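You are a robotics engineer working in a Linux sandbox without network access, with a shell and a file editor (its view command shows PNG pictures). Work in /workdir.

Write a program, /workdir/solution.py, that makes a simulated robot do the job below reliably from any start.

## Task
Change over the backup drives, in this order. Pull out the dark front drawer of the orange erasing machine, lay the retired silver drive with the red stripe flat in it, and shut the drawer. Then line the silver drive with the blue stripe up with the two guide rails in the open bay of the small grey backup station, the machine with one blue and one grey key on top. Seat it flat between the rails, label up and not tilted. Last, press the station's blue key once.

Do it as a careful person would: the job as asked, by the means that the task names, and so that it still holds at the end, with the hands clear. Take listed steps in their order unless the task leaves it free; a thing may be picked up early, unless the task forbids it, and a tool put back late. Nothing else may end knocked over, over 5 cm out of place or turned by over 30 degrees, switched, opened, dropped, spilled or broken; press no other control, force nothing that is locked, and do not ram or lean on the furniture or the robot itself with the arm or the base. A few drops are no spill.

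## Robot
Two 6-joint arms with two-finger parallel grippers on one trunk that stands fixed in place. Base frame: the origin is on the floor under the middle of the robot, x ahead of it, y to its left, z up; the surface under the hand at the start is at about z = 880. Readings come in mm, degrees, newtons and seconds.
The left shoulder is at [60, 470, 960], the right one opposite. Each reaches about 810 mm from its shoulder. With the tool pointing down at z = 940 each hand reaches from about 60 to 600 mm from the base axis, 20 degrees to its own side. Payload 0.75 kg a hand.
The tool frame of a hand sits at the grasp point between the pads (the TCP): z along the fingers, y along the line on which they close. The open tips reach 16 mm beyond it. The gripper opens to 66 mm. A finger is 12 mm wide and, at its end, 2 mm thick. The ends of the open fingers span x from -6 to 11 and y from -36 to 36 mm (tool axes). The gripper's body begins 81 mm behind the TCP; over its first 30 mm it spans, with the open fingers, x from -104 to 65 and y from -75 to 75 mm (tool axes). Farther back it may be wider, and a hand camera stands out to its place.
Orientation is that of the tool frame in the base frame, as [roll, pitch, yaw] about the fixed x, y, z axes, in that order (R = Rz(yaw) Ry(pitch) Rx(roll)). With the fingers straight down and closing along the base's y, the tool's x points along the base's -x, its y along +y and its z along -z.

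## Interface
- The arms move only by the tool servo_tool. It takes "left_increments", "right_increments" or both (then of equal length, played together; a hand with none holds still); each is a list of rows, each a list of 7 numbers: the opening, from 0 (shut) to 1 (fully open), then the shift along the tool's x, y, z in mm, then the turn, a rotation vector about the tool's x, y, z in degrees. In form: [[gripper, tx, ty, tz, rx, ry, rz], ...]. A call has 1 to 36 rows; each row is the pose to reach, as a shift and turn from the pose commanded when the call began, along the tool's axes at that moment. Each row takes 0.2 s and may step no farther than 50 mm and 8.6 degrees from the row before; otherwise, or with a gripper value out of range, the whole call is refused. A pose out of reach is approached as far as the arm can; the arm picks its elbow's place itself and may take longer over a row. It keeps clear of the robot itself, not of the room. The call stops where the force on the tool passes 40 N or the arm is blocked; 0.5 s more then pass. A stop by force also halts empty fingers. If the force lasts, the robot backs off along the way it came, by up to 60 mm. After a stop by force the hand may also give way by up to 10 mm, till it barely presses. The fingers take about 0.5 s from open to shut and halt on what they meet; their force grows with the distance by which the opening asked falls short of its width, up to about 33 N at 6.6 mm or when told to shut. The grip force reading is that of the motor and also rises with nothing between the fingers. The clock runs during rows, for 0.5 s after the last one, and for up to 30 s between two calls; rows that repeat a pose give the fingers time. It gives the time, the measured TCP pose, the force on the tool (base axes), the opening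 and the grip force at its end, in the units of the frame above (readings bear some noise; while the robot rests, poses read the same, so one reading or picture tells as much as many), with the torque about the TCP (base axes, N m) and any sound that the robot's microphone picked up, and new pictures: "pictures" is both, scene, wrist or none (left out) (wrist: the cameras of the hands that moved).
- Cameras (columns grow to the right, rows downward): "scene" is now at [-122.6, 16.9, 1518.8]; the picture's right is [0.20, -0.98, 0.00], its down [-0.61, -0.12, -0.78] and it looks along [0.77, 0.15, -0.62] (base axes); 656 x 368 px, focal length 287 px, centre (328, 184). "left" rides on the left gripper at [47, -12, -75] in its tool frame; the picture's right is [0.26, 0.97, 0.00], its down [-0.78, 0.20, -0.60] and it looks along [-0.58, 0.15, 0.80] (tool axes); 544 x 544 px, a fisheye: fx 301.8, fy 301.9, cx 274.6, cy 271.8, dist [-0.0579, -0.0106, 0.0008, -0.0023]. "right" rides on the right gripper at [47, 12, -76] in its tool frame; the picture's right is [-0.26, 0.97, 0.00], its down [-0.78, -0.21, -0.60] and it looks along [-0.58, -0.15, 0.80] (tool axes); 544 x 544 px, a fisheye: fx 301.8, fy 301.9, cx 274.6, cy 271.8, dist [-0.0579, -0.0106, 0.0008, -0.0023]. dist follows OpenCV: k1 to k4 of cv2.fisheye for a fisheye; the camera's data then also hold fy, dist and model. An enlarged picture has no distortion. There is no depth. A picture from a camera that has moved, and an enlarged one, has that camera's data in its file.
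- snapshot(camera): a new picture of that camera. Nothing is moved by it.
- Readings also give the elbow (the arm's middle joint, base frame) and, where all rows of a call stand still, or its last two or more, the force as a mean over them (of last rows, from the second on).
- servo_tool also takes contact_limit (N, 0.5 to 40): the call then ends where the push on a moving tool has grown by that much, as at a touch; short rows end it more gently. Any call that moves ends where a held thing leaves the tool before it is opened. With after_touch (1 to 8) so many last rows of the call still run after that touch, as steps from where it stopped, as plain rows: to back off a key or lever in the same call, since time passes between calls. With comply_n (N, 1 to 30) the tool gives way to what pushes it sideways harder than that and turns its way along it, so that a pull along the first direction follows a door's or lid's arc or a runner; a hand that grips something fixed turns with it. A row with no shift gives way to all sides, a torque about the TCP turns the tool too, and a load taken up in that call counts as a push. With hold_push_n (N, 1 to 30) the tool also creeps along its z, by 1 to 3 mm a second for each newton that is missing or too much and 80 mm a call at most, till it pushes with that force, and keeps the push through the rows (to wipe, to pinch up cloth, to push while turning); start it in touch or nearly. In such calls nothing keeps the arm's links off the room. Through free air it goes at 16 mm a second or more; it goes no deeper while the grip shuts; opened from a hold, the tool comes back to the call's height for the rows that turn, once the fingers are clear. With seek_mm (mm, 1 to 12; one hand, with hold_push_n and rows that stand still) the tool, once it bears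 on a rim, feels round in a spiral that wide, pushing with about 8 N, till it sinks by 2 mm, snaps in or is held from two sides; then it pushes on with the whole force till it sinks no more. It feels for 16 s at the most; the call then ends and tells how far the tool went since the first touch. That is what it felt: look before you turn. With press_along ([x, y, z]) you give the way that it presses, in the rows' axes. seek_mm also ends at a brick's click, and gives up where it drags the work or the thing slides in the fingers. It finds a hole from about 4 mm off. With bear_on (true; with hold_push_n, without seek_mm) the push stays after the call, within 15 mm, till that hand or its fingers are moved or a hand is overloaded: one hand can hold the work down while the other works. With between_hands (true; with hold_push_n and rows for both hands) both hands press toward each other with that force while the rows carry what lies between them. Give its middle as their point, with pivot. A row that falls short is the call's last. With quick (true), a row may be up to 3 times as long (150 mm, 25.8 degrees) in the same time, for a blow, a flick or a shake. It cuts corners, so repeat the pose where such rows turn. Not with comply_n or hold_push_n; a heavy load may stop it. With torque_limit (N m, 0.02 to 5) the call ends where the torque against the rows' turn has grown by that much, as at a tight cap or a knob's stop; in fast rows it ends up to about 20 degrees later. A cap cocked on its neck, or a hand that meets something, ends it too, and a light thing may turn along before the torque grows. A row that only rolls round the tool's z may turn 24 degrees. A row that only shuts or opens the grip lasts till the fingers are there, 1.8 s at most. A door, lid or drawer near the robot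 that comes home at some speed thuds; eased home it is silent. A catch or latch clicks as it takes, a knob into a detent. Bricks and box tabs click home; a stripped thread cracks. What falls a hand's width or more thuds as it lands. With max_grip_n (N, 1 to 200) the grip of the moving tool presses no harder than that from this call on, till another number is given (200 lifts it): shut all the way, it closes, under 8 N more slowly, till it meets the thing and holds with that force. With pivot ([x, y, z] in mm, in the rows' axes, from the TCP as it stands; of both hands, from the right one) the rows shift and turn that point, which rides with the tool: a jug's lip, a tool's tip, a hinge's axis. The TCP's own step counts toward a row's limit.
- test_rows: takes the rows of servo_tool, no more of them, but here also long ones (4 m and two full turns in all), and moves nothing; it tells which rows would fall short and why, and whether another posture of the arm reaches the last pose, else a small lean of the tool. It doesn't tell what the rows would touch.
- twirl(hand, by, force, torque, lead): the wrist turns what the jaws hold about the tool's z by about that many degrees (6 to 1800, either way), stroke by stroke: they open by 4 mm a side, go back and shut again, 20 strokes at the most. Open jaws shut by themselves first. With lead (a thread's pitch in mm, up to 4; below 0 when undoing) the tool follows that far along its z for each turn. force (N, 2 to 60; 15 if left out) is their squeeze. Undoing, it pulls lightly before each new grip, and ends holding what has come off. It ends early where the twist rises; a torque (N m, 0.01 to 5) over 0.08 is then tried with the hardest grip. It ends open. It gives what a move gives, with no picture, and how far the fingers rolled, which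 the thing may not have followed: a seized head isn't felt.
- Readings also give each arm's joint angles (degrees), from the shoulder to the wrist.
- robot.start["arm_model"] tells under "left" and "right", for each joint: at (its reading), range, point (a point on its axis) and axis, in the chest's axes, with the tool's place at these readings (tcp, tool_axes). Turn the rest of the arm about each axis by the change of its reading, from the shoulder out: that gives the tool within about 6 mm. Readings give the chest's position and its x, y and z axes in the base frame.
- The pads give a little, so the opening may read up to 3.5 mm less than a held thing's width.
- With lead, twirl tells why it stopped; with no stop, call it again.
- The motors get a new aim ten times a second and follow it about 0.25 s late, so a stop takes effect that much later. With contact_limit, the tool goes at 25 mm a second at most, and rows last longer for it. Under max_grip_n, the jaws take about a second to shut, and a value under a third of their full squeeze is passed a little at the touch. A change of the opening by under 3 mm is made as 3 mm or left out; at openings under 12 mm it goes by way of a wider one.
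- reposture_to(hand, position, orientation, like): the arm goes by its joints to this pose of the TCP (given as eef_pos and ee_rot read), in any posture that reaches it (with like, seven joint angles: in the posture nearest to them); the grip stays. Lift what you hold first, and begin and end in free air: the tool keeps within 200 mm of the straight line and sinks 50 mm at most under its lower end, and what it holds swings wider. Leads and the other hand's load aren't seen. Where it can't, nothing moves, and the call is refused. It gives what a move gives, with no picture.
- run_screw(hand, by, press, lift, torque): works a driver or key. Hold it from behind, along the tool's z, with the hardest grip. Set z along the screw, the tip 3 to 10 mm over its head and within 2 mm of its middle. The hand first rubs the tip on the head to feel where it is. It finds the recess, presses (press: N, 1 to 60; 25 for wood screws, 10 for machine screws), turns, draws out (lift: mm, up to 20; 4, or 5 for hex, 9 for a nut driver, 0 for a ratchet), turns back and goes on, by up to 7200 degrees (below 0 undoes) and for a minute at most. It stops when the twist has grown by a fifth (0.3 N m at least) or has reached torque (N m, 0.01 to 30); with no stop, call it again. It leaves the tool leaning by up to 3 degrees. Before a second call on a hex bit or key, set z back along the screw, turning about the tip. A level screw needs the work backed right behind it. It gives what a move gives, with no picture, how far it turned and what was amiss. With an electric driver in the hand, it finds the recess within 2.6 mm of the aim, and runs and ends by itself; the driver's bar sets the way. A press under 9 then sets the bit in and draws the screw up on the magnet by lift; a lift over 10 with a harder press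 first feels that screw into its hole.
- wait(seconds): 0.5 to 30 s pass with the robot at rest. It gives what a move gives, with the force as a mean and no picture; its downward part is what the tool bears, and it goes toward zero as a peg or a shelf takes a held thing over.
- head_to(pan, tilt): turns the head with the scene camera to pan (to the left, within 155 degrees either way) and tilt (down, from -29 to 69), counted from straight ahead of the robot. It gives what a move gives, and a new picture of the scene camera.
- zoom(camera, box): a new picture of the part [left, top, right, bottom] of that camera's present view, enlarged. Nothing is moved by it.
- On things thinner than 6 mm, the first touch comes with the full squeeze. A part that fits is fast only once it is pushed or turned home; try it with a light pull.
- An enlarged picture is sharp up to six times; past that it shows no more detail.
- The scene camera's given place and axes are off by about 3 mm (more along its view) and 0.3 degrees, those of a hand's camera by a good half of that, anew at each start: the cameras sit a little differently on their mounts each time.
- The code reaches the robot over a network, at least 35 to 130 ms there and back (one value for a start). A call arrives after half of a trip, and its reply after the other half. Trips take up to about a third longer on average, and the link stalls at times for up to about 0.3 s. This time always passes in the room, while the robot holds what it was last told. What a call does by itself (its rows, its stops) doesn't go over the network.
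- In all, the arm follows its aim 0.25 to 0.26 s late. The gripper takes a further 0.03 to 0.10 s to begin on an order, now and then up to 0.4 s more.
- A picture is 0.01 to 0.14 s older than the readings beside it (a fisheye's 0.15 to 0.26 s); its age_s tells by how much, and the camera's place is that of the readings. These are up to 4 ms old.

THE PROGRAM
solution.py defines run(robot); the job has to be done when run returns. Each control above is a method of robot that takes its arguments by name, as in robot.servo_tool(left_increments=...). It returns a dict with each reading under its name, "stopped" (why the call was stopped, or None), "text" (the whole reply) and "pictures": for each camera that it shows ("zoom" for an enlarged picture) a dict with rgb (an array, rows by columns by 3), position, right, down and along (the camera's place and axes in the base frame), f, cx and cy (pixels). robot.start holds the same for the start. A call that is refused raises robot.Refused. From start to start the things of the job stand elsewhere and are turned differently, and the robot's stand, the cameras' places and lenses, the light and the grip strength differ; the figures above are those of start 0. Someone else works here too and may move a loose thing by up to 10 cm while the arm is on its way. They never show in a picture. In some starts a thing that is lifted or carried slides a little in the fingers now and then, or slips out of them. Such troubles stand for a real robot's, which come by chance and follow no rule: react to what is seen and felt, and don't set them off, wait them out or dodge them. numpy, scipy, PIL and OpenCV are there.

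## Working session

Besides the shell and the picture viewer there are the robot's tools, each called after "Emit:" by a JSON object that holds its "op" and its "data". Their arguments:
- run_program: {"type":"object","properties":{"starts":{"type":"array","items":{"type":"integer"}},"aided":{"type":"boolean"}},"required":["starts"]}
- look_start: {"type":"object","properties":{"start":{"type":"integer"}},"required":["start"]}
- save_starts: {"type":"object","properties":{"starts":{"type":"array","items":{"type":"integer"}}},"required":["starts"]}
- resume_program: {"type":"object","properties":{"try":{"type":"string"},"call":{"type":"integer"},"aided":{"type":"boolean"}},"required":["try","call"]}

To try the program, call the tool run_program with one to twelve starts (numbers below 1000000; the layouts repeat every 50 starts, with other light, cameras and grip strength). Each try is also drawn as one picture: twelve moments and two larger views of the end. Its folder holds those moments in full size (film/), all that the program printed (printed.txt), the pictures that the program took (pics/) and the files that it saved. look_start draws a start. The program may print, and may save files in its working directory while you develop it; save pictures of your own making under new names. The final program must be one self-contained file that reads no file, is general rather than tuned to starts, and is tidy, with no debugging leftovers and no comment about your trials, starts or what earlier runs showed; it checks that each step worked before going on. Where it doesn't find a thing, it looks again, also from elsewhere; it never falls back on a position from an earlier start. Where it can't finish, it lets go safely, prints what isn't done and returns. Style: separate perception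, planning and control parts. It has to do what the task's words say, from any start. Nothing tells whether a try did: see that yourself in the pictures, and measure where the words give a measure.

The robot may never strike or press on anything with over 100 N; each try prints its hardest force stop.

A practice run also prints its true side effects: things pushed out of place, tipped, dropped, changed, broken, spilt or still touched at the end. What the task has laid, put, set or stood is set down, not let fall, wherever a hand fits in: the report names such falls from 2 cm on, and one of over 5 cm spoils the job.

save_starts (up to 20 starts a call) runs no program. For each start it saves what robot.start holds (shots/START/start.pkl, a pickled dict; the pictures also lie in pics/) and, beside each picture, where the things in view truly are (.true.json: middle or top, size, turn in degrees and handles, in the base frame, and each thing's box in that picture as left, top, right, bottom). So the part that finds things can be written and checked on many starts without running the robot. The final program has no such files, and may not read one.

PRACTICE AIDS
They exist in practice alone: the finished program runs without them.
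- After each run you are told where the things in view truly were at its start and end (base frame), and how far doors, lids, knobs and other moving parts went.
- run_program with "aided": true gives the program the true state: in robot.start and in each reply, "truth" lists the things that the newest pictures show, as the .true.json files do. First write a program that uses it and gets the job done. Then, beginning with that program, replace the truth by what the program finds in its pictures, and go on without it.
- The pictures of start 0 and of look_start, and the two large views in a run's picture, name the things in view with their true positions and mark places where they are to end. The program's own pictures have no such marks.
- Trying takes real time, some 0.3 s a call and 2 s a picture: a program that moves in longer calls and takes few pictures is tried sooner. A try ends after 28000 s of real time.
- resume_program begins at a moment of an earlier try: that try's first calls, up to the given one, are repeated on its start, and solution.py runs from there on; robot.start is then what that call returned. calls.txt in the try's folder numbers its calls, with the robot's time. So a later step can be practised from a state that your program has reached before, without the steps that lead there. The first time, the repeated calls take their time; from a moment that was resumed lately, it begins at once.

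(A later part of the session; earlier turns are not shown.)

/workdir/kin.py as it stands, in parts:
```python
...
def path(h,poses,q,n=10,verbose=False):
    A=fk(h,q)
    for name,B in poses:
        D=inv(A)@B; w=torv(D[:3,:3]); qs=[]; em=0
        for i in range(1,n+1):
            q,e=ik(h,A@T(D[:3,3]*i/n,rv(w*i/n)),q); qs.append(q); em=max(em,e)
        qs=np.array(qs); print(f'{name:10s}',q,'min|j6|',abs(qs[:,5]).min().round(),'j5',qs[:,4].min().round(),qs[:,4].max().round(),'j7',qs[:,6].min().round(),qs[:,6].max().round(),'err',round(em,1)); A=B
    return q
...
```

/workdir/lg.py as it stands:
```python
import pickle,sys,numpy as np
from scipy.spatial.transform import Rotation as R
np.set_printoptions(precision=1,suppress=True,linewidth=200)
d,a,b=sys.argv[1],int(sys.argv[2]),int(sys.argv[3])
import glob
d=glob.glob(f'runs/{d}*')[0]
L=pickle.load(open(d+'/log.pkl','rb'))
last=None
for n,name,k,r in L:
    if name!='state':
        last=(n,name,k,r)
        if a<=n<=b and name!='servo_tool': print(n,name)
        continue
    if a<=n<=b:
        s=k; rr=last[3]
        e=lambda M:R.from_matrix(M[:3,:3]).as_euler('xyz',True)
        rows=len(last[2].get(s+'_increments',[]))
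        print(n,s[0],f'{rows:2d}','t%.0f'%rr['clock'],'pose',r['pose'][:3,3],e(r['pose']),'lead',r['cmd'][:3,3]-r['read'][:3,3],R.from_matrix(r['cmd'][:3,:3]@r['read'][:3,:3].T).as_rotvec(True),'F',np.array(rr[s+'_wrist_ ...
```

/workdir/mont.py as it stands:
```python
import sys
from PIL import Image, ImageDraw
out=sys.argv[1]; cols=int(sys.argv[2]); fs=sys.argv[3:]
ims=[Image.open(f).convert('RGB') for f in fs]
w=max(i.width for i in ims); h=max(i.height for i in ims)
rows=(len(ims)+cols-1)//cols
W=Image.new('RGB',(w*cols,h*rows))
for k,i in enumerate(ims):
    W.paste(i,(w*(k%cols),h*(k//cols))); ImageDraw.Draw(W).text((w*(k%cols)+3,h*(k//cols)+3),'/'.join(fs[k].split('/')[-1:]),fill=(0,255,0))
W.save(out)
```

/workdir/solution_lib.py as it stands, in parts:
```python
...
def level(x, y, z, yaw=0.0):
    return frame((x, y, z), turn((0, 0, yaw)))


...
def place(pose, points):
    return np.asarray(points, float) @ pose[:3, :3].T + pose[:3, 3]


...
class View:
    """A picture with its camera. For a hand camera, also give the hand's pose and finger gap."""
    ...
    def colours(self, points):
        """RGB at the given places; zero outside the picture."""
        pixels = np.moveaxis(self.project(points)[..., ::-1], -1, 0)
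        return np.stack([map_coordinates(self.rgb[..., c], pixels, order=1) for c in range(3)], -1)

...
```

```bash
cd /workdir && sed -n '18,$p' runs/014_start0/dev.txt | cut -c1-230
```

```text
[ 54] knob_travel 141.0 q 0.81 0.81 145.0
[ 56] drive red [221.2  94.1 889.5] yaw 2.1 tilt 0.0 q 0.81 0.81 true [223.0, 93.0, 885.0] 2 0 inset 22.0
[ 56] == lay_in_tray
[ 58] sight right True q 0.86 0.68 err [ 2.7 -3.4  3.7  1.8  0.8 -2.2] left [-0.8  1.1  0.5  0.1 -0.3 -0.3]
[ 60]    settle [141.3  91.1 925. ] miss [-0.   0.5 -0.1  0.2 -0.1  0.1] lead [-1.6  3.  28.6] F [-4.6, 26.9, -5.9]
[ 63]    settle [144.3  91.3 906. ] miss [ 1.2 -0.4 -4.5 -0.8  0.1 -0. ] lead [0.8 2.1 8.3] F [2.4, -16.9, 4.6]
[ 66]    settle [167.3  92.1 904. ] miss [ 1.2 -0.8 -8.3 -1.2 -0.2  0.2] lead [-0.1  4.3 32.3] F [-0.3, -1.0, -7.7]
[ 67]    settle [185.3  92.8 904. ] miss [-2.2  0.3 -0.3 -0.2  0.3 -0.2] lead [ 2.1  3.9 32.7] F [-1.4, 5.6, -7.4]
[ 70]    settle [185.3  92.8 904. ] miss [ 1.   0.1  0.7  0.2 -0.   0. ] lead [ 1.1  2.  28. ] F [-2.1, 18.4, -7.3]
[ 71] picked 8.8
[ 73]    settle [ 190.2   94.3 1008.4] miss [-1.3  4.4 -0.9  0.3  0.4  0.6] lead [ 1.9 -3.  35.7] F [0.2, -0.3, -8.5]
[ 74]    settle [ 270.9   23.1 1023.2] miss [-2.  -0.3  8.5  1.  -0.2 -0.7] lead [ 2.8 -3.3 27.3] F [-0.9, 23.4, -1.1]
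[ 76] held red q 0.52 0.52 change [-8.   0.2  3.9  0.9  2.   0. ] nose [-120.7   70.5  110.8] [ 1.9 26.9 -0.1] true [310.0, 22.0, 1013.0] 0 24
[ 77]    settle [ 370.5  -48.2 1018. ] miss [ 1.4  2.2  3.8  0.2  0.6 -0.3] lead [-0.2 -4.8 24.1] F [5.6, 17.3, -1.8]
[ 78] sight right False q 0.72 0.23 err [ 0.3 -4.2  3.9  1.7  0.5 -2.7] left [-0.8  1.1  0.5  0.1 -0.3 -0.3]
[ 81]    settle [374.5 -48.2 989. ] miss [ 0.2 -1.2 -2.9 -0.2 -0.1 -0.1] lead [1.3 2.4 9.8] F [-4.8, -16.6, -3.7]
[ 84]    settle [394.5 -48.4 979. ] miss [ 1.8  1.2  2.1  0.3 -0.4  0.2] lead [ 2.7 -1.8  2.3] F [-0.7, 4.3, 8.6]
[ 94] drive red [424.  -49.1 925.1] yaw 0.9 tilt 0.5 q 0.86 0.86 true [424.0, -50.0, 924.0] 1 0 [-37.7  -0.5  45.1] yaw 1.3 tilt 0.5
[ 94] == shut_drawer
[ 95] drawer_gap None q 0.33 0.33 145.0
[ 98]    settle [273.8 -47.5 942. ] miss [ 0.9  0.2 -0.4 -0.1 -0.   0.2] lead [ 0.7 -1.4  3.6] F [-1.0, 4.7, 4.2]
[103]    | heard: thud
[106] == shut_drawer
[107] drawer_gap 0.013214254829733818 q 0.50 0.50 -0.0
[109] drive blue [289.5 270.1 889.5] yaw 138.9 tilt 0.0 q 1.00 1.00 true [291.0, 269.0, 885.0] 139 0 inset 89.2
[109] touch ('left', 'swing', array([270.4, 238.8, 902.7]), array([-12.1,  37.9,   0. ]), -78)
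[111] sight left True q 1.00 1.00 err [-1.1 -1.3 -0.5 -1.   0.2  2.9] left [ 1.3  0.5  0.3 -0.3 -0.1  0. ]
[114] hover miss [-0.6 -0.6  8.2 -0.1  0.   0. ] lead [-0.   0.5 -0.5] F [1.4, -1.0, 6.5]
[121] drive blue [289.  270.9 889.5] yaw 73.9 tilt 0.0 q 1.00 1.00 true [290.0, 270.0, 885.0] 74 0 inset 88.8
[121] touch ('left', 'swing', array([252.6, 274.9, 902.7]), array([31.8, 27.5, -0. ]), -82)
[123] sight left True q 1.00 1.00 err [-2.7 -2.4 -0.3 -0.6  0.4  3. ] left [-0.3 -0.2  0.1 -0.   0.   0.1]
[126] hover miss [-0.4 -0.6 13.2 -0.7 -0.8  0.1] lead [2.  0.5 2. ] F [4.3, -4.6, 4.5]
[133] drive blue [287.1 269.9 889.5] yaw 2.0 tilt 0.0 q 0.88 0.88 true [288.0, 269.0, 885.0] 2 0 inset 86.8
[133] touch ('left', 'drag', array([301.9, 270. , 906. ]), array([-67.8,   2.7,   0. ]), 0)
[135] sight left True q 1.00 1.00 err [-4.4 -1.2 -0.7 -1.   0.5  2.9] left [-1.5  0.3  0.   0.1 -0.3  0.1]
[138] hover miss [ 0.   0.7  8.5 -0.   0.  -0.2] lead [ 0.  -1.4 -2.3] F [1.1, 0.9, 8.2]
[145] drive blue [219.9 272.7 889.5] yaw 2.9 tilt 0.0 q 0.88 0.88 true [221.0, 271.0, 885.0] 3 0 inset 19.6
[145] == lay_in_bay
[147] sight left True q 0.86 0.73 err [-1.9  5.3 -4.6 -2.   0.4  1.4] left [-1.8  1.2 -1.7  0.1 -0.2  0.3]
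[149]    settle [142.4 268.8 925. ] miss [-0.3 -0.5 -0.5 -0.1 -0.1  0.2] lead [ 0.4  1.3 -1.5] F [-0.7, -3.1, 6.8]
[150]    settle [145.3 269.  906. ] miss [-0.5  0.9 -1.2  0.5 -0.2 -0.2] lead [1.  0.6 0. ] F [-3.0, -2.6, 5.9]
[153]    settle [168.3 270.1 904. ] miss [ 1.2  1.5 -0.5  0.2 -0.1  0.1] lead [-0.6 -6.2  4.7] F [2.2, 2.8, -12.3]
[155]    settle [186.3 271.  904. ] miss [ 0.8 -1.1  0.1 -0.2  0.  -0.4] lead [0.7 0.7 4. ] F [-4.5, -10.5, -11.7]
[155]    settle [186.3 271.  904. ] miss [ 0.8 -1.1  0.1 -0.2  0.  -0.4] lead [0.7 0.7 4. ] F [-4.5, -10.5, -11.7]
[156] picked 8.8
[160] held blue q 0.64 0.64 change [-0.8  1.8  1.7  0.9 -0.2  0.8] nose [-240.9   24.2  -16.6] [ 0.5 15.1  3.8] true [286.0, 271.0, 923.0] 4 15
[162]    settle [361.8 250.2 972.9] miss [ 0.5 -0.9 -1.9 -0.2  0.6 -0.4] lead [ 2.5 -3.6 15.2] F [-1.1, 1.8, -7.8]
[164]    settle [473.2 249.7 968.9] miss [ 0.6 -1.7  0.2 -0.3 -0.2 -0.2] lead [ 2.6 -0.9  6.7] F [-5.9, 5.1, 3.8]
[166] held blue q 0.51 0.51 change [ 1.7  1.4  0.7 -0.3  0.1 -0. ] nose [-11.4  -1.1  22.7] [-0.5 14.9 -0.6] true [515.0, 250.0, 962.0] 0 15
[169]    settle [473.2 248.3 958.1] miss [ 0.5 -0.3 -0.7  0.3  0.1  0.2] lead [-1.9 -1.5  5.2] F [3.4, -3.1, 3.0]
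[171] held blue q 0.49 0.49 change [-0.2  0.2  0.1  0.   0.1  0. ] nose [-12.    0.3  11. ] [ 0.5 15.2 -0. ] true [515.0, 250.0, 950.0] 0 15
[177]    settle [473.2 248.1 953.9] miss [ 0.  -0.3 -0.6  0.4 -0.2 -0.3] lead [ 2.2 -0.5  6.5] F [-7.3, 4.8, 3.0]
[179] held blue q 0.51 0.51 change [-0.8  0.1 -0.1 -0.   0.2 -0.1] nose [-12.7  -0.6   7.5] [ 0.4 15.  -0.5] true [514.0, 250.0, 946.0] 0 15
[183]    settle [474.  248.  951.9] miss [ 0.8  0.6 -0.3  0.  -0.1  0.3] lead [ 1.8 -2.5  7.9] F [-5.5, 7.7, 3.4]
[186]    settle [474.  248.  948.4] miss [ 0.3 -1.1  0.3 -0.3 -0.  -0.1] lead [0.2 0.3 3.5] F [2.9, -2.4, 5.4]
[189] held blue q 0.51 0.51 change [-0.  -0.   0.6 -0.   0.1 -0. ] nose [-12.2  -1.1   0.9] [-0.3 15.  -0.5] true [515.0, 250.0, 939.0] 0 15
[196] drive blue [512.1 251.4 928.2] yaw -1.6 tilt 0.5 q 0.85 0.85 true [512.0, 251.0, 925.0] -2 0 [-61.5   0.6   8.2] yaw -1.4 tilt 0.5
[196] touch ('left', 'drag', array([533.4, 251.4, 944.7]), array([69.6, -0.9, -0. ]), 0)
[198] sight left True q 0.99 0.99 err [-1.7 -1.7 -2.  -1.   0.5  2.9] left [ 0.4  0.5 -0.3  0.2 -0.1  0.2]
[201] hover miss [ 0.4  0.6  8.4 -0.1 -0.5  0.3] lead [ 2.1 -1.3  3.2] F [2.8, -0.8, 6.3]
[208] drive blue [577.  248.7 928.6] yaw -0.0 tilt 0.5 q 0.86 0.86 true [578.0, 248.0, 925.0] 0 0 [ 3.3 -1.8  8.6] yaw 0.2 tilt 0.5
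[208] == press_key
[210] sight left True q 0.62 0.43 err [-0.4 -0.2 -0.6 -2.5  1.1  1.8] left [ 0.9  0.7  0.6 -0.1  0.2 -0.4]
[213] hover miss [-0.4  0.3  8.4  0.1  0.   0.2] lead [0.7 1.3 2.6] F [3.3, -1.8, 6.3]
[216]    | heard: click
```

View /workdir/runs/014_start0/film.png

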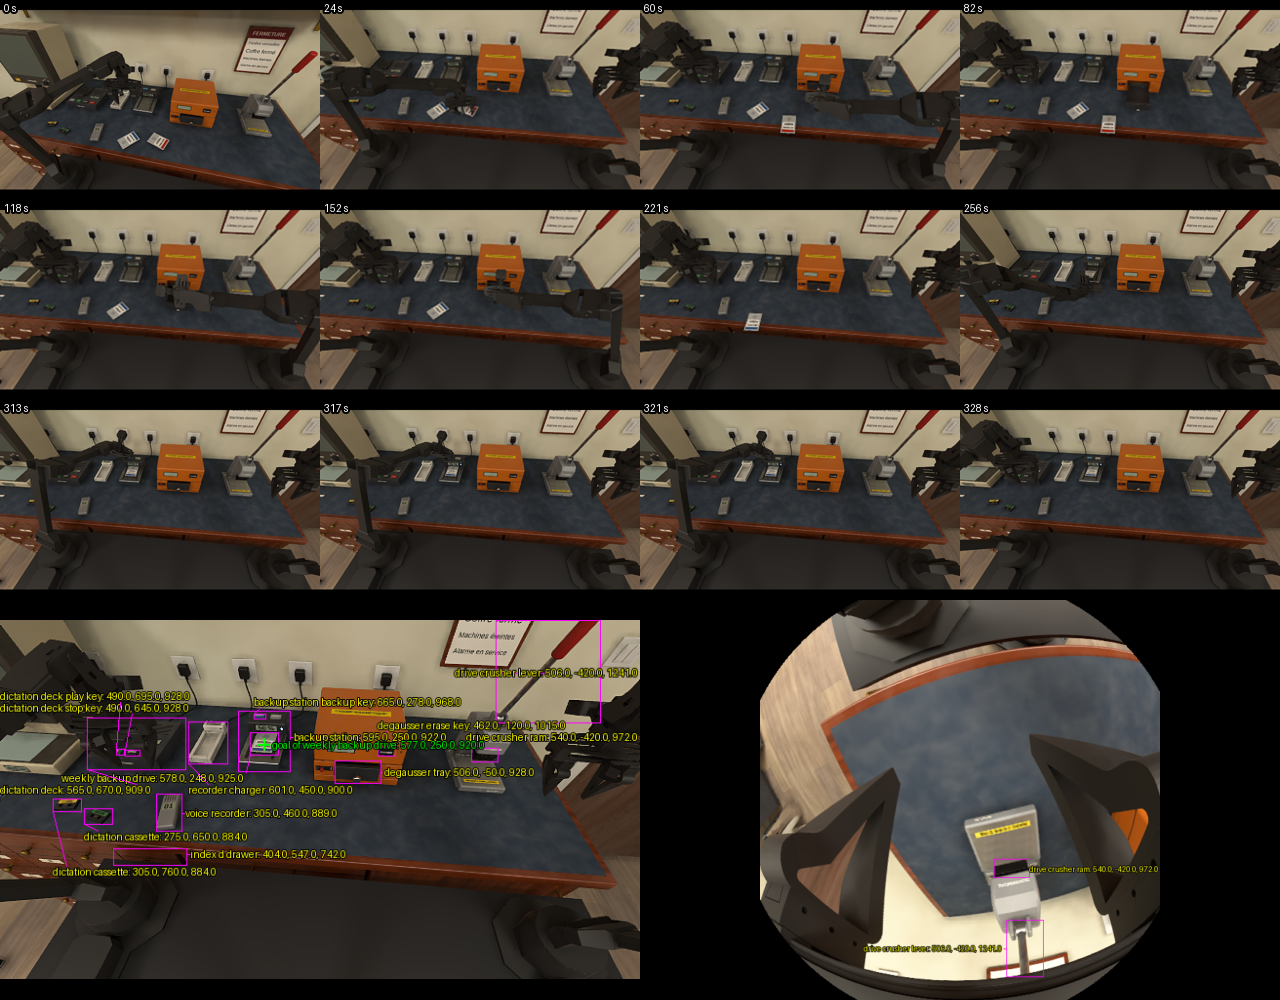

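```bash
cd /workdir && python lg.py 014 76 108; python lg.py 014 186 230; cd runs/014_start0; ls c2[12]*.png; python ../../mont.py /tmp/m.png 2 c208_zoom.png c229_zoom.png c010_zoom.png c009_zoom.png
```

```text
76 zoom
77 r 11 t115 pose [ 371.9  -46.  1021.8] [-128.6   -0.6  -90.5] lead [-0.2 -4.8 24.1] [ 2.5 -1.  -0. ] F [ 5.6 17.3 -1.8] gap 8.8
78 r  2 t116 pose [ 371.8  -46.3 1021. ] [-128.9   -0.6  -90.5] lead [-0.1 -4.5 24.8] [ 2.5 -1.3 -0. ] F [ 3.6 12.7 -3.7] gap 8.8
79 r  3 t118 pose [ 373.9  -51.1 1000.6] [-127.5    0.4  -90.4] lead [ 0.9 -1.6 13.4] [ 1.3 -1.   0.1] F [ 3.3 10.6  1.4] gap 8.8
80 r  1 t119 pose [374.  -50.9 995.6] [-127.6   -0.1  -90.3] lead [1.5 1.1 6.8] [ 0.6 -0.6  0.2] F [-1.9 -3.5  3.3] gap 8.8
81 r  1 t120 pose [374.7 -49.4 986.1] [-128.    -1.1  -90.4] lead [1.3 2.4 9.8] [ 0.8 -0.5  0.3] F [ -4.8 -16.6  -3.7] gap 8.8
82 r  2 t121 pose [391.1 -46.7 981.8] [-128.1   -0.5  -90.1] lead [4.8 0.7 7.1] [ 0.5 -0.6  0.1] F [ -8.9 -14.8   1.4] gap 8.8
83 r  1 t122 pose [394.9 -47.2 981.7] [-127.9   -0.6  -90. ] lead [ 4.5 -0.5  4.3] [ 0.4 -0.5 -0.1] F [ -8.3 -15.5   1.9] gap 8.8
84 r  1 t122 pose [396.3 -47.1 981. ] [-127.6   -0.5  -90.1] lead [ 2.7 -1.8  2.3] [ 0.1 -0.2 -0.3] F [-0.7  4.3  8.6] gap 8.8
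85 r  1 t123 pose [396.7 -47.9 980.1] [-127.4   -0.2  -90.4] lead [ 1.6 -2.2 -2.8] [-0.6  0.4 -0.2] F [-1.1  4.3  8.6] gap 8.8
86 r 12 t126 pose [391.1 -50.2 954.1] [-152.5   -1.4  -90. ] lead [-0.3  2.1  1.1] [ 0.3  0.3 -0.4] F [ -8.4 -16.3   1.9] gap 65.6
87 r  1 t127 pose [391.5 -49.7 954.1] [-152.6   -1.1  -90.6] lead [-0.4  3.8  4.6] [ 1.4 -0.2 -0.2] F [ 0.6 -0.2  6.3] gap 65.6
88 r  3 t128 pose [390.8 -48.8 954.1] [-151.9   -0.3  -91.2] lead [-5.7  4.7 10.1] [ 1.7 -0.1  0.6] F [10.4 14.4  8.7] gap 65.3
89 r  8 t131 pose [367.4 -46.6 971.5] [-153.1   -1.5  -90.7] lead [-1.4  3.1 27.9] [ 2.9 -1.3  0.1] F [ 1.5 -1.1 -7.9] gap 66.0
90 r  6 t133 pose [ 347.4  -42.  1066.4] [-152.9   -1.   -90.1] lead [-2.7 -0.7 22.8] [ 2.4 -0.9 -0.1] F [-1.7 -6.3 -9. ] gap 66.0
91 r 14 t136 pose [ 259.7 -418.2 1124.8] [179.   -0.8 178.4] lead [-5.2 -2.3  4.3] [ 0.2 -0.6 -0.2] F [9.9 2.7 6.3] gap 66.0
92 reposture_to
93 zoom
94 zoom
95 zoom
96 r 14 t142 pose [242.7 -54.8 973.7] [-179.    54.1  179.2] lead [-0.4  1.4  7.1] [ 0.9 -0.8  0.1] F [ -0.5 -14.4  -1.5] gap 66.0
97 r  4 t143 pose [272.4 -44.8 946.3] [178.8  55.7 178.3] lead [ 1.5 -1.3  3.2] [ 0.3 -0.2  0.3] F [-0.1  3.1  5.4] gap 66.0
98 r  1 t144 pose [274.7 -47.3 941.6] [-179.9   55.   179.8] lead [ 0.7 -1.4  3.6] [ 0.4 -0.2  0.1] F [-1.   4.7  4.2] gap 66.0
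99 r  6 t146 pose [311.9 -51.4 938.8] [-179.4   54.4 -179.7] lead [6.8 2.1 7. ] [ 0.8 -0.8 -0.2] F [ -7.6 -14.1   1.5] gap 66.0
100 r  6 t148 pose [354.5 -47.8 941.2] [-179.8   55.   179.8] lead [6.7 1.6 7.9] [ 1.  -0.8 -0.2] F [ -9.3 -14.4   1.7] gap 66.0
101 r  5 t149 pose [390.2 -48.5 940.9] [179.3  55.  179. ] lead [7.  1.7 9.2] [ 0.6 -0.9 -0.1] F [-11.7 -13.9   1.2] gap 66.0
102 r  5 t151 pose [427.1 -45.6 943.3] [179.9  54.8 179.6] lead [ 6.6 -1.4  8. ] [ 0.6 -1.  -0.2] F [-10.9 -16.3  -0.8] gap 66.0
103 r  4 t152 pose [432.1 -46.6 939.9] [-179.8   54.7  179.8] lead [10.3 -3.4 10.2] [ 0.7 -1.3 -0.3] F [-13.  -10.7   1.8] gap 66.0
104 r  6 t154 pose [405.4 -52.1 996.9] [-176.4   54.4 -177.7] lead [-0.7  2.1 28.4] [ 2.7 -1.3  0.2] F [ 1.2 -1.2 -8. ] gap 66.0
105 r 11 t157 pose [ 258.3 -419.8 1120.6] [179.3  -1.2 178.4] lead [-3.7 -0.7  8.5] [ 0.5 -1.1 -0.2] F [ 1.2 -0.4 -8. ] gap 66.0
106 reposture_to
107 zoom
108 zoom
186 l  1 t270 pose [474.3 247.  948.7] [104.8   0.8  88.8] lead [0.2 0.3 3.5] [-0.3 -0.8  0.1] F [ 2.9 -2.4  5.4] gap 8.8
187 l  2 t271 pose [474.  247.6 946.8] [104.7   0.9  88.9] lead [0.3 0.8 2.1] [ 0.  -0.6  0.2] F [ 2.  -2.8  6.8] gap 8.8
188 l  1 t271 pose [473.9 247.4 946.1] [104.7   0.8  88.8] lead [0.4 1.  2.8] [-0.1 -0.6  0.3] F [ 0.8 -1.1  7.2] gap 8.8
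189 zoom
190 l 13 t275 pose [474.3 249.4 945.7] [104.7   0.6  89.3] lead [-0.  -0.9  3.2] [-0.3 -0.6 -0.2] F [-2.8  2.2  3.8] gap 65.6
191 l  4 t277 pose [431.5 249.3 933.7] [105.6  -0.8  89.1] lead [-2.2 -0.1 15.3] [-1.6 -1.5 -0. ] F [  9.6  -8.9 -10.3] gap 65.6
192 l  6 t278 pose [385.3 251.3 993.8] [105.6  -1.3  89.1] lead [ 0.9 -2.  16.5] [-2.1 -1.4 -0.2] F [  0.7  -0.5 -11.7] gap 65.6
193 l 18 t283 pose [ 254.5  421.3 1117.8] [-179.6   -0.  -177.6] lead [ 2.3 -0.3  3.5] [-0.3 -0.1  0.3] F [ -8.5   0.9 -10.6] gap 65.6
194 reposture_to
195 zoom
196 zoom
197 l 11 t288 pose [ 503.9  257.3 1009.6] [-179.2   13.5  157.5] lead [ 6.3 -5.7  7.1] [-0.5 -1.3 -0.4] F [-16.1   7.5  -4.8] gap 65.6
198 l  2 t289 pose [ 505.   256.6 1009.3] [-179.3   13.6  157.4] lead [ 5.2 -5.   7.4] [-0.5 -1.1 -0.4] F [-17.    8.9  -4.8] gap 65.6
199 l  3 t290 pose [532.5 248.7 973.7] [-179.9   14.7  156.3] lead [ 6.  -2.1  8.5] [-0.6 -1.4  0.1] F [-17.6   8.8  -3.3] gap 0.0
200 l  1 t291 pose [536.9 250.1 965.5] [179.9  15.9 156.5] lead [ 2.6 -0.7  3.7] [-0.3 -0.6  0.3] F [ 3.4 -2.2  5.7] gap 0.0
201 l  1 t292 pose [533.8 252.1 953.1] [179.9  15.5 156.9] lead [ 2.1 -1.3  3.2] [-0.2 -0.   0.1] F [ 2.8 -0.8  6.3] gap 0.0
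202 l 12 t295 pose [535.  251.5 945.2] [179.9  15.9 156.9] lead [ 0.9 -0.7 11.1] [-0.   0.3  0.1] F [ 7.  -2.9 15.7] gap 0.0
203 l  8 t297 pose [601.8 248.9 945.1] [180.   17.  156.7] lead [ 4.1  0.6 11.3] [0.4 1.2 0.1] F [-23.6   8.2  10.1] gap 0.0
204 l  3 t299 pose [602.  250.9 991.8] [180.   14.8 156.6] lead [ 4.2 -1.8 34.7] [-0.5 -0.8  0.1] F [-26.9  11.   -8.2] gap 0.0
205 l 10 t301 pose [ 263.9  420.8 1091. ] [-179.5   -0.9 -177.6] lead [-4.7  0.2 31.5] [-0.  -0.8  0.4] F [10.8 -2.7  6.3] gap 66.0
206 reposture_to
207 zoom
208 zoom
209 l 13 t307 pose [ 605.3  285.1 1015.7] [-177.    42.2  164.1] lead [ 2.9 -3.2  9.2] [-0.3 -1.7 -0.2] F [-17.    5.3  -3.2] gap 66.0
210 l  2 t308 pose [ 606.5  284.6 1015.7] [-177.    42.2  164.1] lead [ 1.7 -2.7  9.2] [-0.3 -1.6 -0.2] F [-16.4   5.2  -3.3] gap 66.0
211 l  3 t310 pose [ 654.2  277.8 1015.9] [-179.9   44.5  161.9] lead [ 3.  -0.3  8.9] [-0.2 -1.3  0.2] F [-21.3   6.7  -4.5] gap 0.0
212 l  1 t311 pose [ 658.   278.5 1007.7] [179.4  44.8 161.7] lead [0.3 1.5 2.9] [-0.3 -0.4  0.4] F [ 3.5 -1.4  7.4] gap 0.0
213 l  1 t312 pose [654.9 280.5 994.1] [179.9  44.  162.5] lead [0.7 1.3 2.6] [-0.4 -0.4  0.3] F [ 3.3 -1.8  6.3] gap 0.0
214 l  1 t312 pose [654.6 280.8 990.9] [-180.    44.   162.5] lead [0.9 1.  2.7] [-0.3 -0.5  0.3] F [ 1.7 -2.   6.6] gap 0.0
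215 l  1 t313 pose [655.  281.3 987. ] [-179.9   43.9  162.7] lead [0.5 0.5 3.7] [-0.3 -0.6  0.2] F [1.2 0.  5.8] gap 0.0
216 l  1 t314 pose [655.3 281.4 984.8] [-179.9   44.2  162.7] lead [0.2 0.5 2.9] [-0.2 -0.3  0.2] F [ 7.1 -2.   7.7] gap 0.0
217 l  1 t315 pose [655.5 281.3 984.4] [-179.9   44.4  162.6] lead [0.  0.6 0.3] [-0.1 -0.1  0.3] F [ 7.2 -2.5  8.9] gap 0.0
218 l  1 t316 pose [656.1 281.1 984.2] [-179.8   44.7  162.7] lead [-0.6  0.8 -2.5] [0.  0.2 0.3] F [ 6.5 -2.  10.3] gap 0.0
219 l  1 t317 pose [657.  280.9 984.4] [-179.9   45.3  162.7] lead [-1.5  1.1 -5.7] [0.2 0.7 0.2] F [ 9.4 -2.9 11.4] gap 0.0
220 l  1 t318 pose [657.5 280.9 984.3] [-179.8   45.6  162.8] lead [-2.   1.1 -8.6] [0.3 1.  0.2] F [ 6.3 -2.5 11.3] gap 0.0
221 l  1 t319 pose [658.3 280.6 984.1] [-179.8   46.   162.7] lead [ -2.8   1.4 -11.4] [0.4 1.4 0.3] F [ 9.2 -4.5 14.8] gap 0.0
222 l  1 t320 pose [658.8 281.1 984. ] [-179.7   46.2  162.8] lead [ -3.3   0.9 -14.3] [0.5 1.6 0.2] F [ 8.5 -4.2 14.4] gap 0.0
223 l  1 t320 pose [659.8 281.5 984. ] [-179.8   46.7  162.9] lead [ -4.3   0.6 -17.4] [0.6 2.1 0.2] F [11.2 -5.1 17. ] gap 0.0
224 l  1 t321 pose [660.2 281.3 984. ] [-179.8   47.   162.8] lead [ -4.7   0.8 -20.4] [0.7 2.3 0.3] F [13.5 -4.7 19.3] gap 0.0
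225 l  1 t322 pose [661.  280.9 983.7] [-179.8   47.5  162.9] lead [ -5.5   1.2 -23. ] [0.9 2.8 0.2] F [15.2 -4.9 19.4] gap 0.0
226 l  6 t324 pose [ 624.6  292.7 1005.3] [-179.8   41.   163. ] lead [-0.7 -1.  35.7] [-1.  -3.3 -0.1] F [-0.4 -0.1 -8. ] gap 0.0
227 l 10 t327 pose [ 265.7  417.1 1118.3] [-179.3   -1.  -178.3] lead [-5.8  4.1  5.5] [-0.1 -0.6  0.5] F [10.5 -3.4  7.3] gap 66.0
228 reposture_to
229 zoom
c210_left.png
c214_left.png
c214_scene.png
c215_left.png
c215_scene.png
c216_left.png
c216_scene.png
c217_left.png
c217_scene.png
c218_left.png
c218_scene.png
c219_left.png
c219_scene.png
c220_left.png
c220_scene.png
c221_left.png
c221_scene.png
c222_left.png
c222_scene.png
c223_left.png
c223_scene.png
c224_left.png
c224_scene.png
c225_left.png
c225_scene.png
c229_zoom.png
```

View /tmp/m.png

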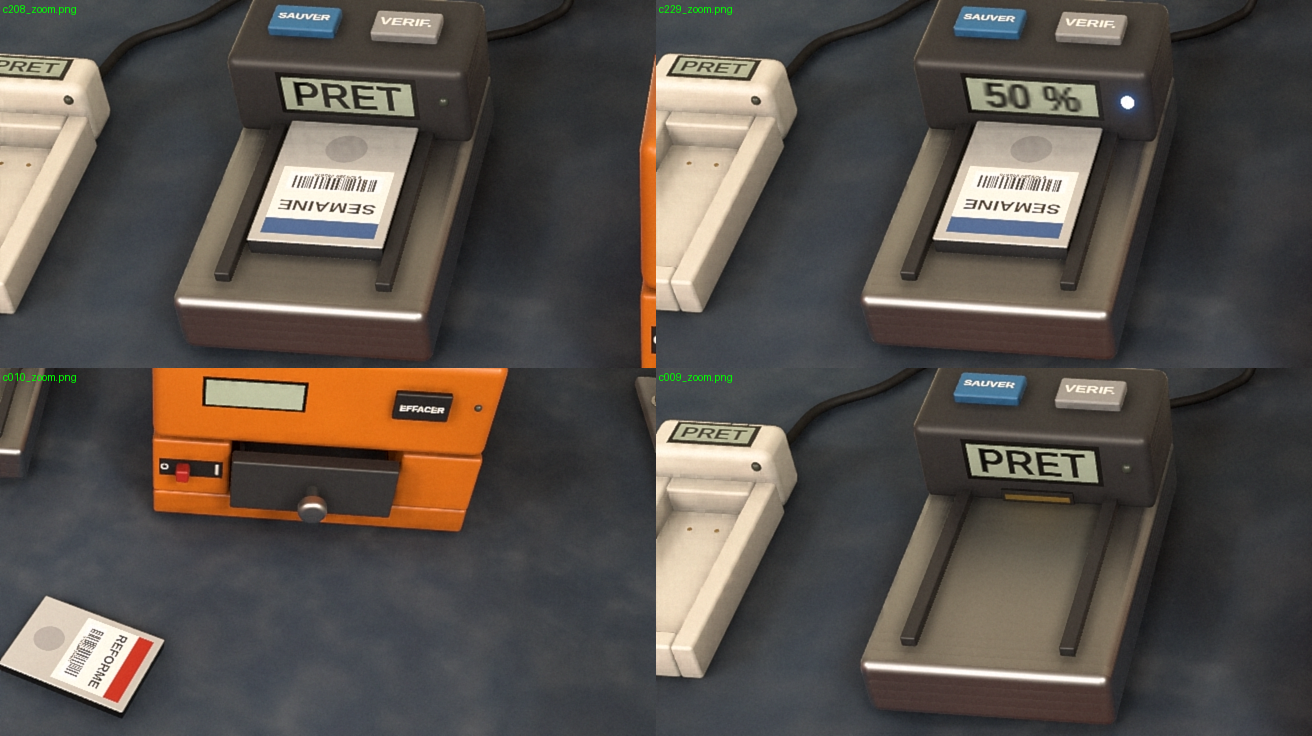

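```bash
cd /workdir && cat util.py; cat > /tmp/t.py <<'E'
import sys; sys.path.insert(0,'/workdir')
from solution_lib import *
import json,pickle
def load(p):
    d=json.load(open(p+'.json')); d['rgb']=cv2.imread(p+'.png')[...,::-1]; return d
d='runs/014_start0/'
st=level(573.7,250.5,920,-0.2)
for n in ['c009_zoom','c208_zoom','c229_zoom']:
    v=View(load(d+n)); 
    ys=np.arange(70,-70,-.25); zs=np.arange(50,0,-.25)
    P=place(st,[[(54.2,y,z) for y in ys] for z in zs]); im=v.colours(P)
    cv2.imwrite('/tmp/'+n+'.png',im[...,::-1])
    if n=='c229_zoom':
        w=cv2.GaussianBlur(im[...,2],(0,0),4); w[:, :430]=0; w[140:]=0; k=np.unravel_index(w.argmax(),w.shape); print(ys[k[1]],zs[k[0]])
L=pickle.load(open(d+'log.pkl','rb'))
for n,name,k,r in L:
    if n==216 and name!='state': print(r.keys()); print(r['text'])
E
python /tmp/t.py; cd runs/014_start0; python ../../mont.py /tmp/m.png 3 /tmp/c009_zoom.png /tmp/c208_zoom.png /tmp/c229_zoom.png c210_left.png c216_left.png c225_left.png
```

```text
import json, numpy as np, cv2
from PIL import Image
def load(path):
    p=json.load(open(path.replace('.png','.json')))
    for k in ['position','right','down','along']: p[k]=np.array(p[k],float)
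    p['rgb']=np.array(Image.open(path).convert('RGB'))
    return p
def ray(p,u,v):
    if p.get('model')=='fisheye':
        x=(u-p['cx'])/p['f']; y=(v-p['cy'])/p['fy']; td=np.hypot(x,y); t=td
        k=p['dist']
        for _ in range(20): t=td/(1+k[0]*t**2+k[1]*t**4+k[2]*t**6+k[3]*t**8)
        d=np.array([np.sin(t)*x/td,np.sin(t)*y/td,np.cos(t)])
    else: d=np.array([(u-p['cx'])/p['f'],(v-p['cy'])/p['f'],1])
    d=d[0]*p['right']+d[1]*p['down']+d[2]*p['along']
    return d/np.linalg.norm(d)
def hit(p,u,v,val,ax=2):
    d=ray(p,u,v); return p['position']+d*(val-p['position'][ax])/d[ax]
def crop(path,box,k,out):
    im=Image.open(path).crop(box); im=im.resize((im.width*k,im.height*k),Image.BICUBIC); im.save(out)
-52.5 25.0
dict_keys(['stopped', 'text', 'clock', 'left_eef_pos', 'left_ee_rot', 'left_wrist_force', 'left_torque', 'left_finger_gap', 'left_grip_force', 'left_joint angles', 'left_elbow', 'right_eef_pos', 'right_ee_rot', 'right_wrist_force', 'right_torque', 'right_finger_gap', 'right_grip_force', 'right_joint angles', 'right_elbow', "left joints allow a turn about the tool's z of", 'chest position', 'chest axes', 'head pan, tilt', 'heard', 'truth'])
clock: 314.1
left_eef_pos: [655.7, 281.5, 985.3]
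left_ee_rot: [176.2, 44.2, 158.2]
left_wrist_force: [7.1, -2.0, 7.7]
left_torque: [0.16, 0.27, 0.0]
left_finger_gap: 0.0
left_grip_force: 26.1
left_joint angles: [17.9, 28.0, 0.0, 75.3, -2.0, 32.5, -1.2]
left_elbow: [243.9, 411.0, 1197.1]
right_eef_pos: [262.0, -423.0, 1118.3]
right_ee_rot: [-179.7, -1.3, -180.0]
right_wrist_force: [3.2, -0.8, -5.0]
right_torque: [0.02, -0.38, -0.03]
right_finger_gap: 66.0
right_grip_force: 0.2
right_joint angles: [13.1, -26.6, 0.0, 104.4, 0.0, 103.6, 13.0]
right_elbow: [-19.1, -488.0, 1255.0]
left joints allow a turn about the tool's z of: [170.0, -170.0]
chest position: [-0.1, -0.1, 959.9]
chest axes: [[1.0, 0.0, 0.0], [0.0, 1.0, 0.0], [0.0, 0.0, 1.0]]
head pan, tilt: [5.0, 49.9]
heard: click[ WARN:0@0.701] global loadsave.cpp:1063 imwrite_ Unsupported depth image for selected encoder is fallbacked to CV_8U.
```

View /tmp/m.png

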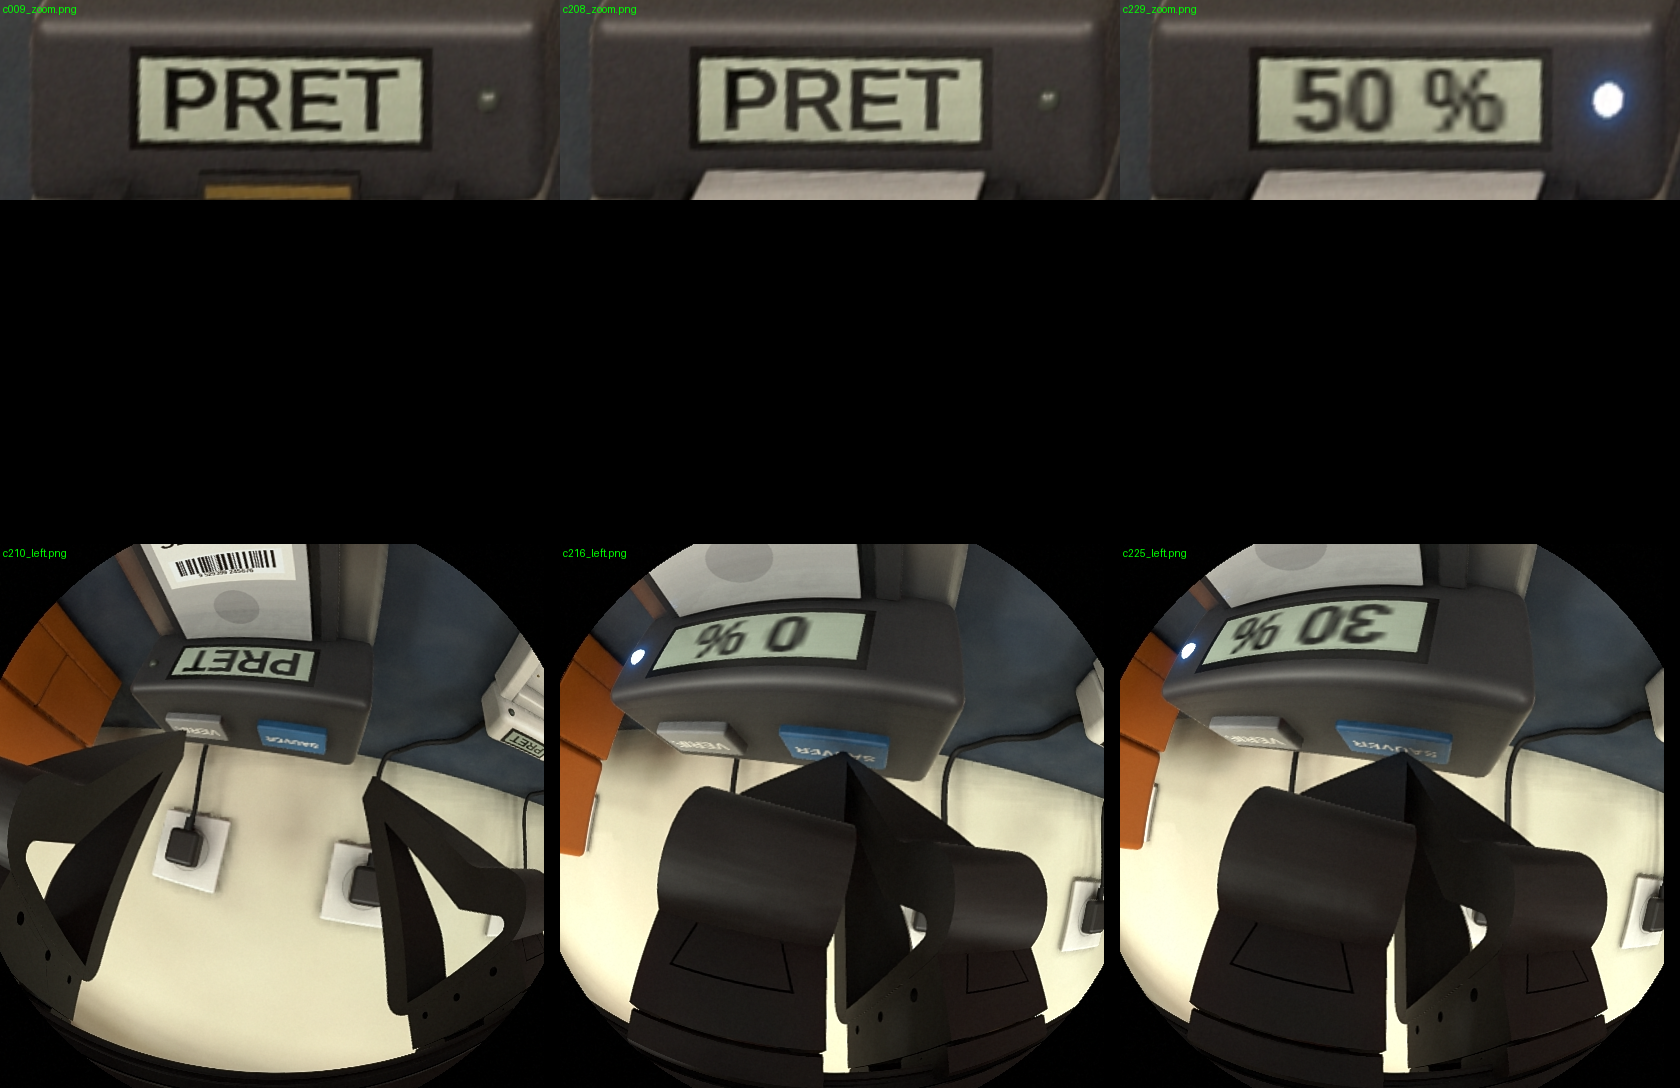

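```bash
cd /workdir/runs/014_start0; python ../../mont.py /tmp/m.png 3 c076_zoom.png c094_zoom.png c095_zoom.png c160_zoom.png c171_zoom.png c196_zoom.png c075_right.png c078_right.png c188_left.png
```

```text
(no output)
```

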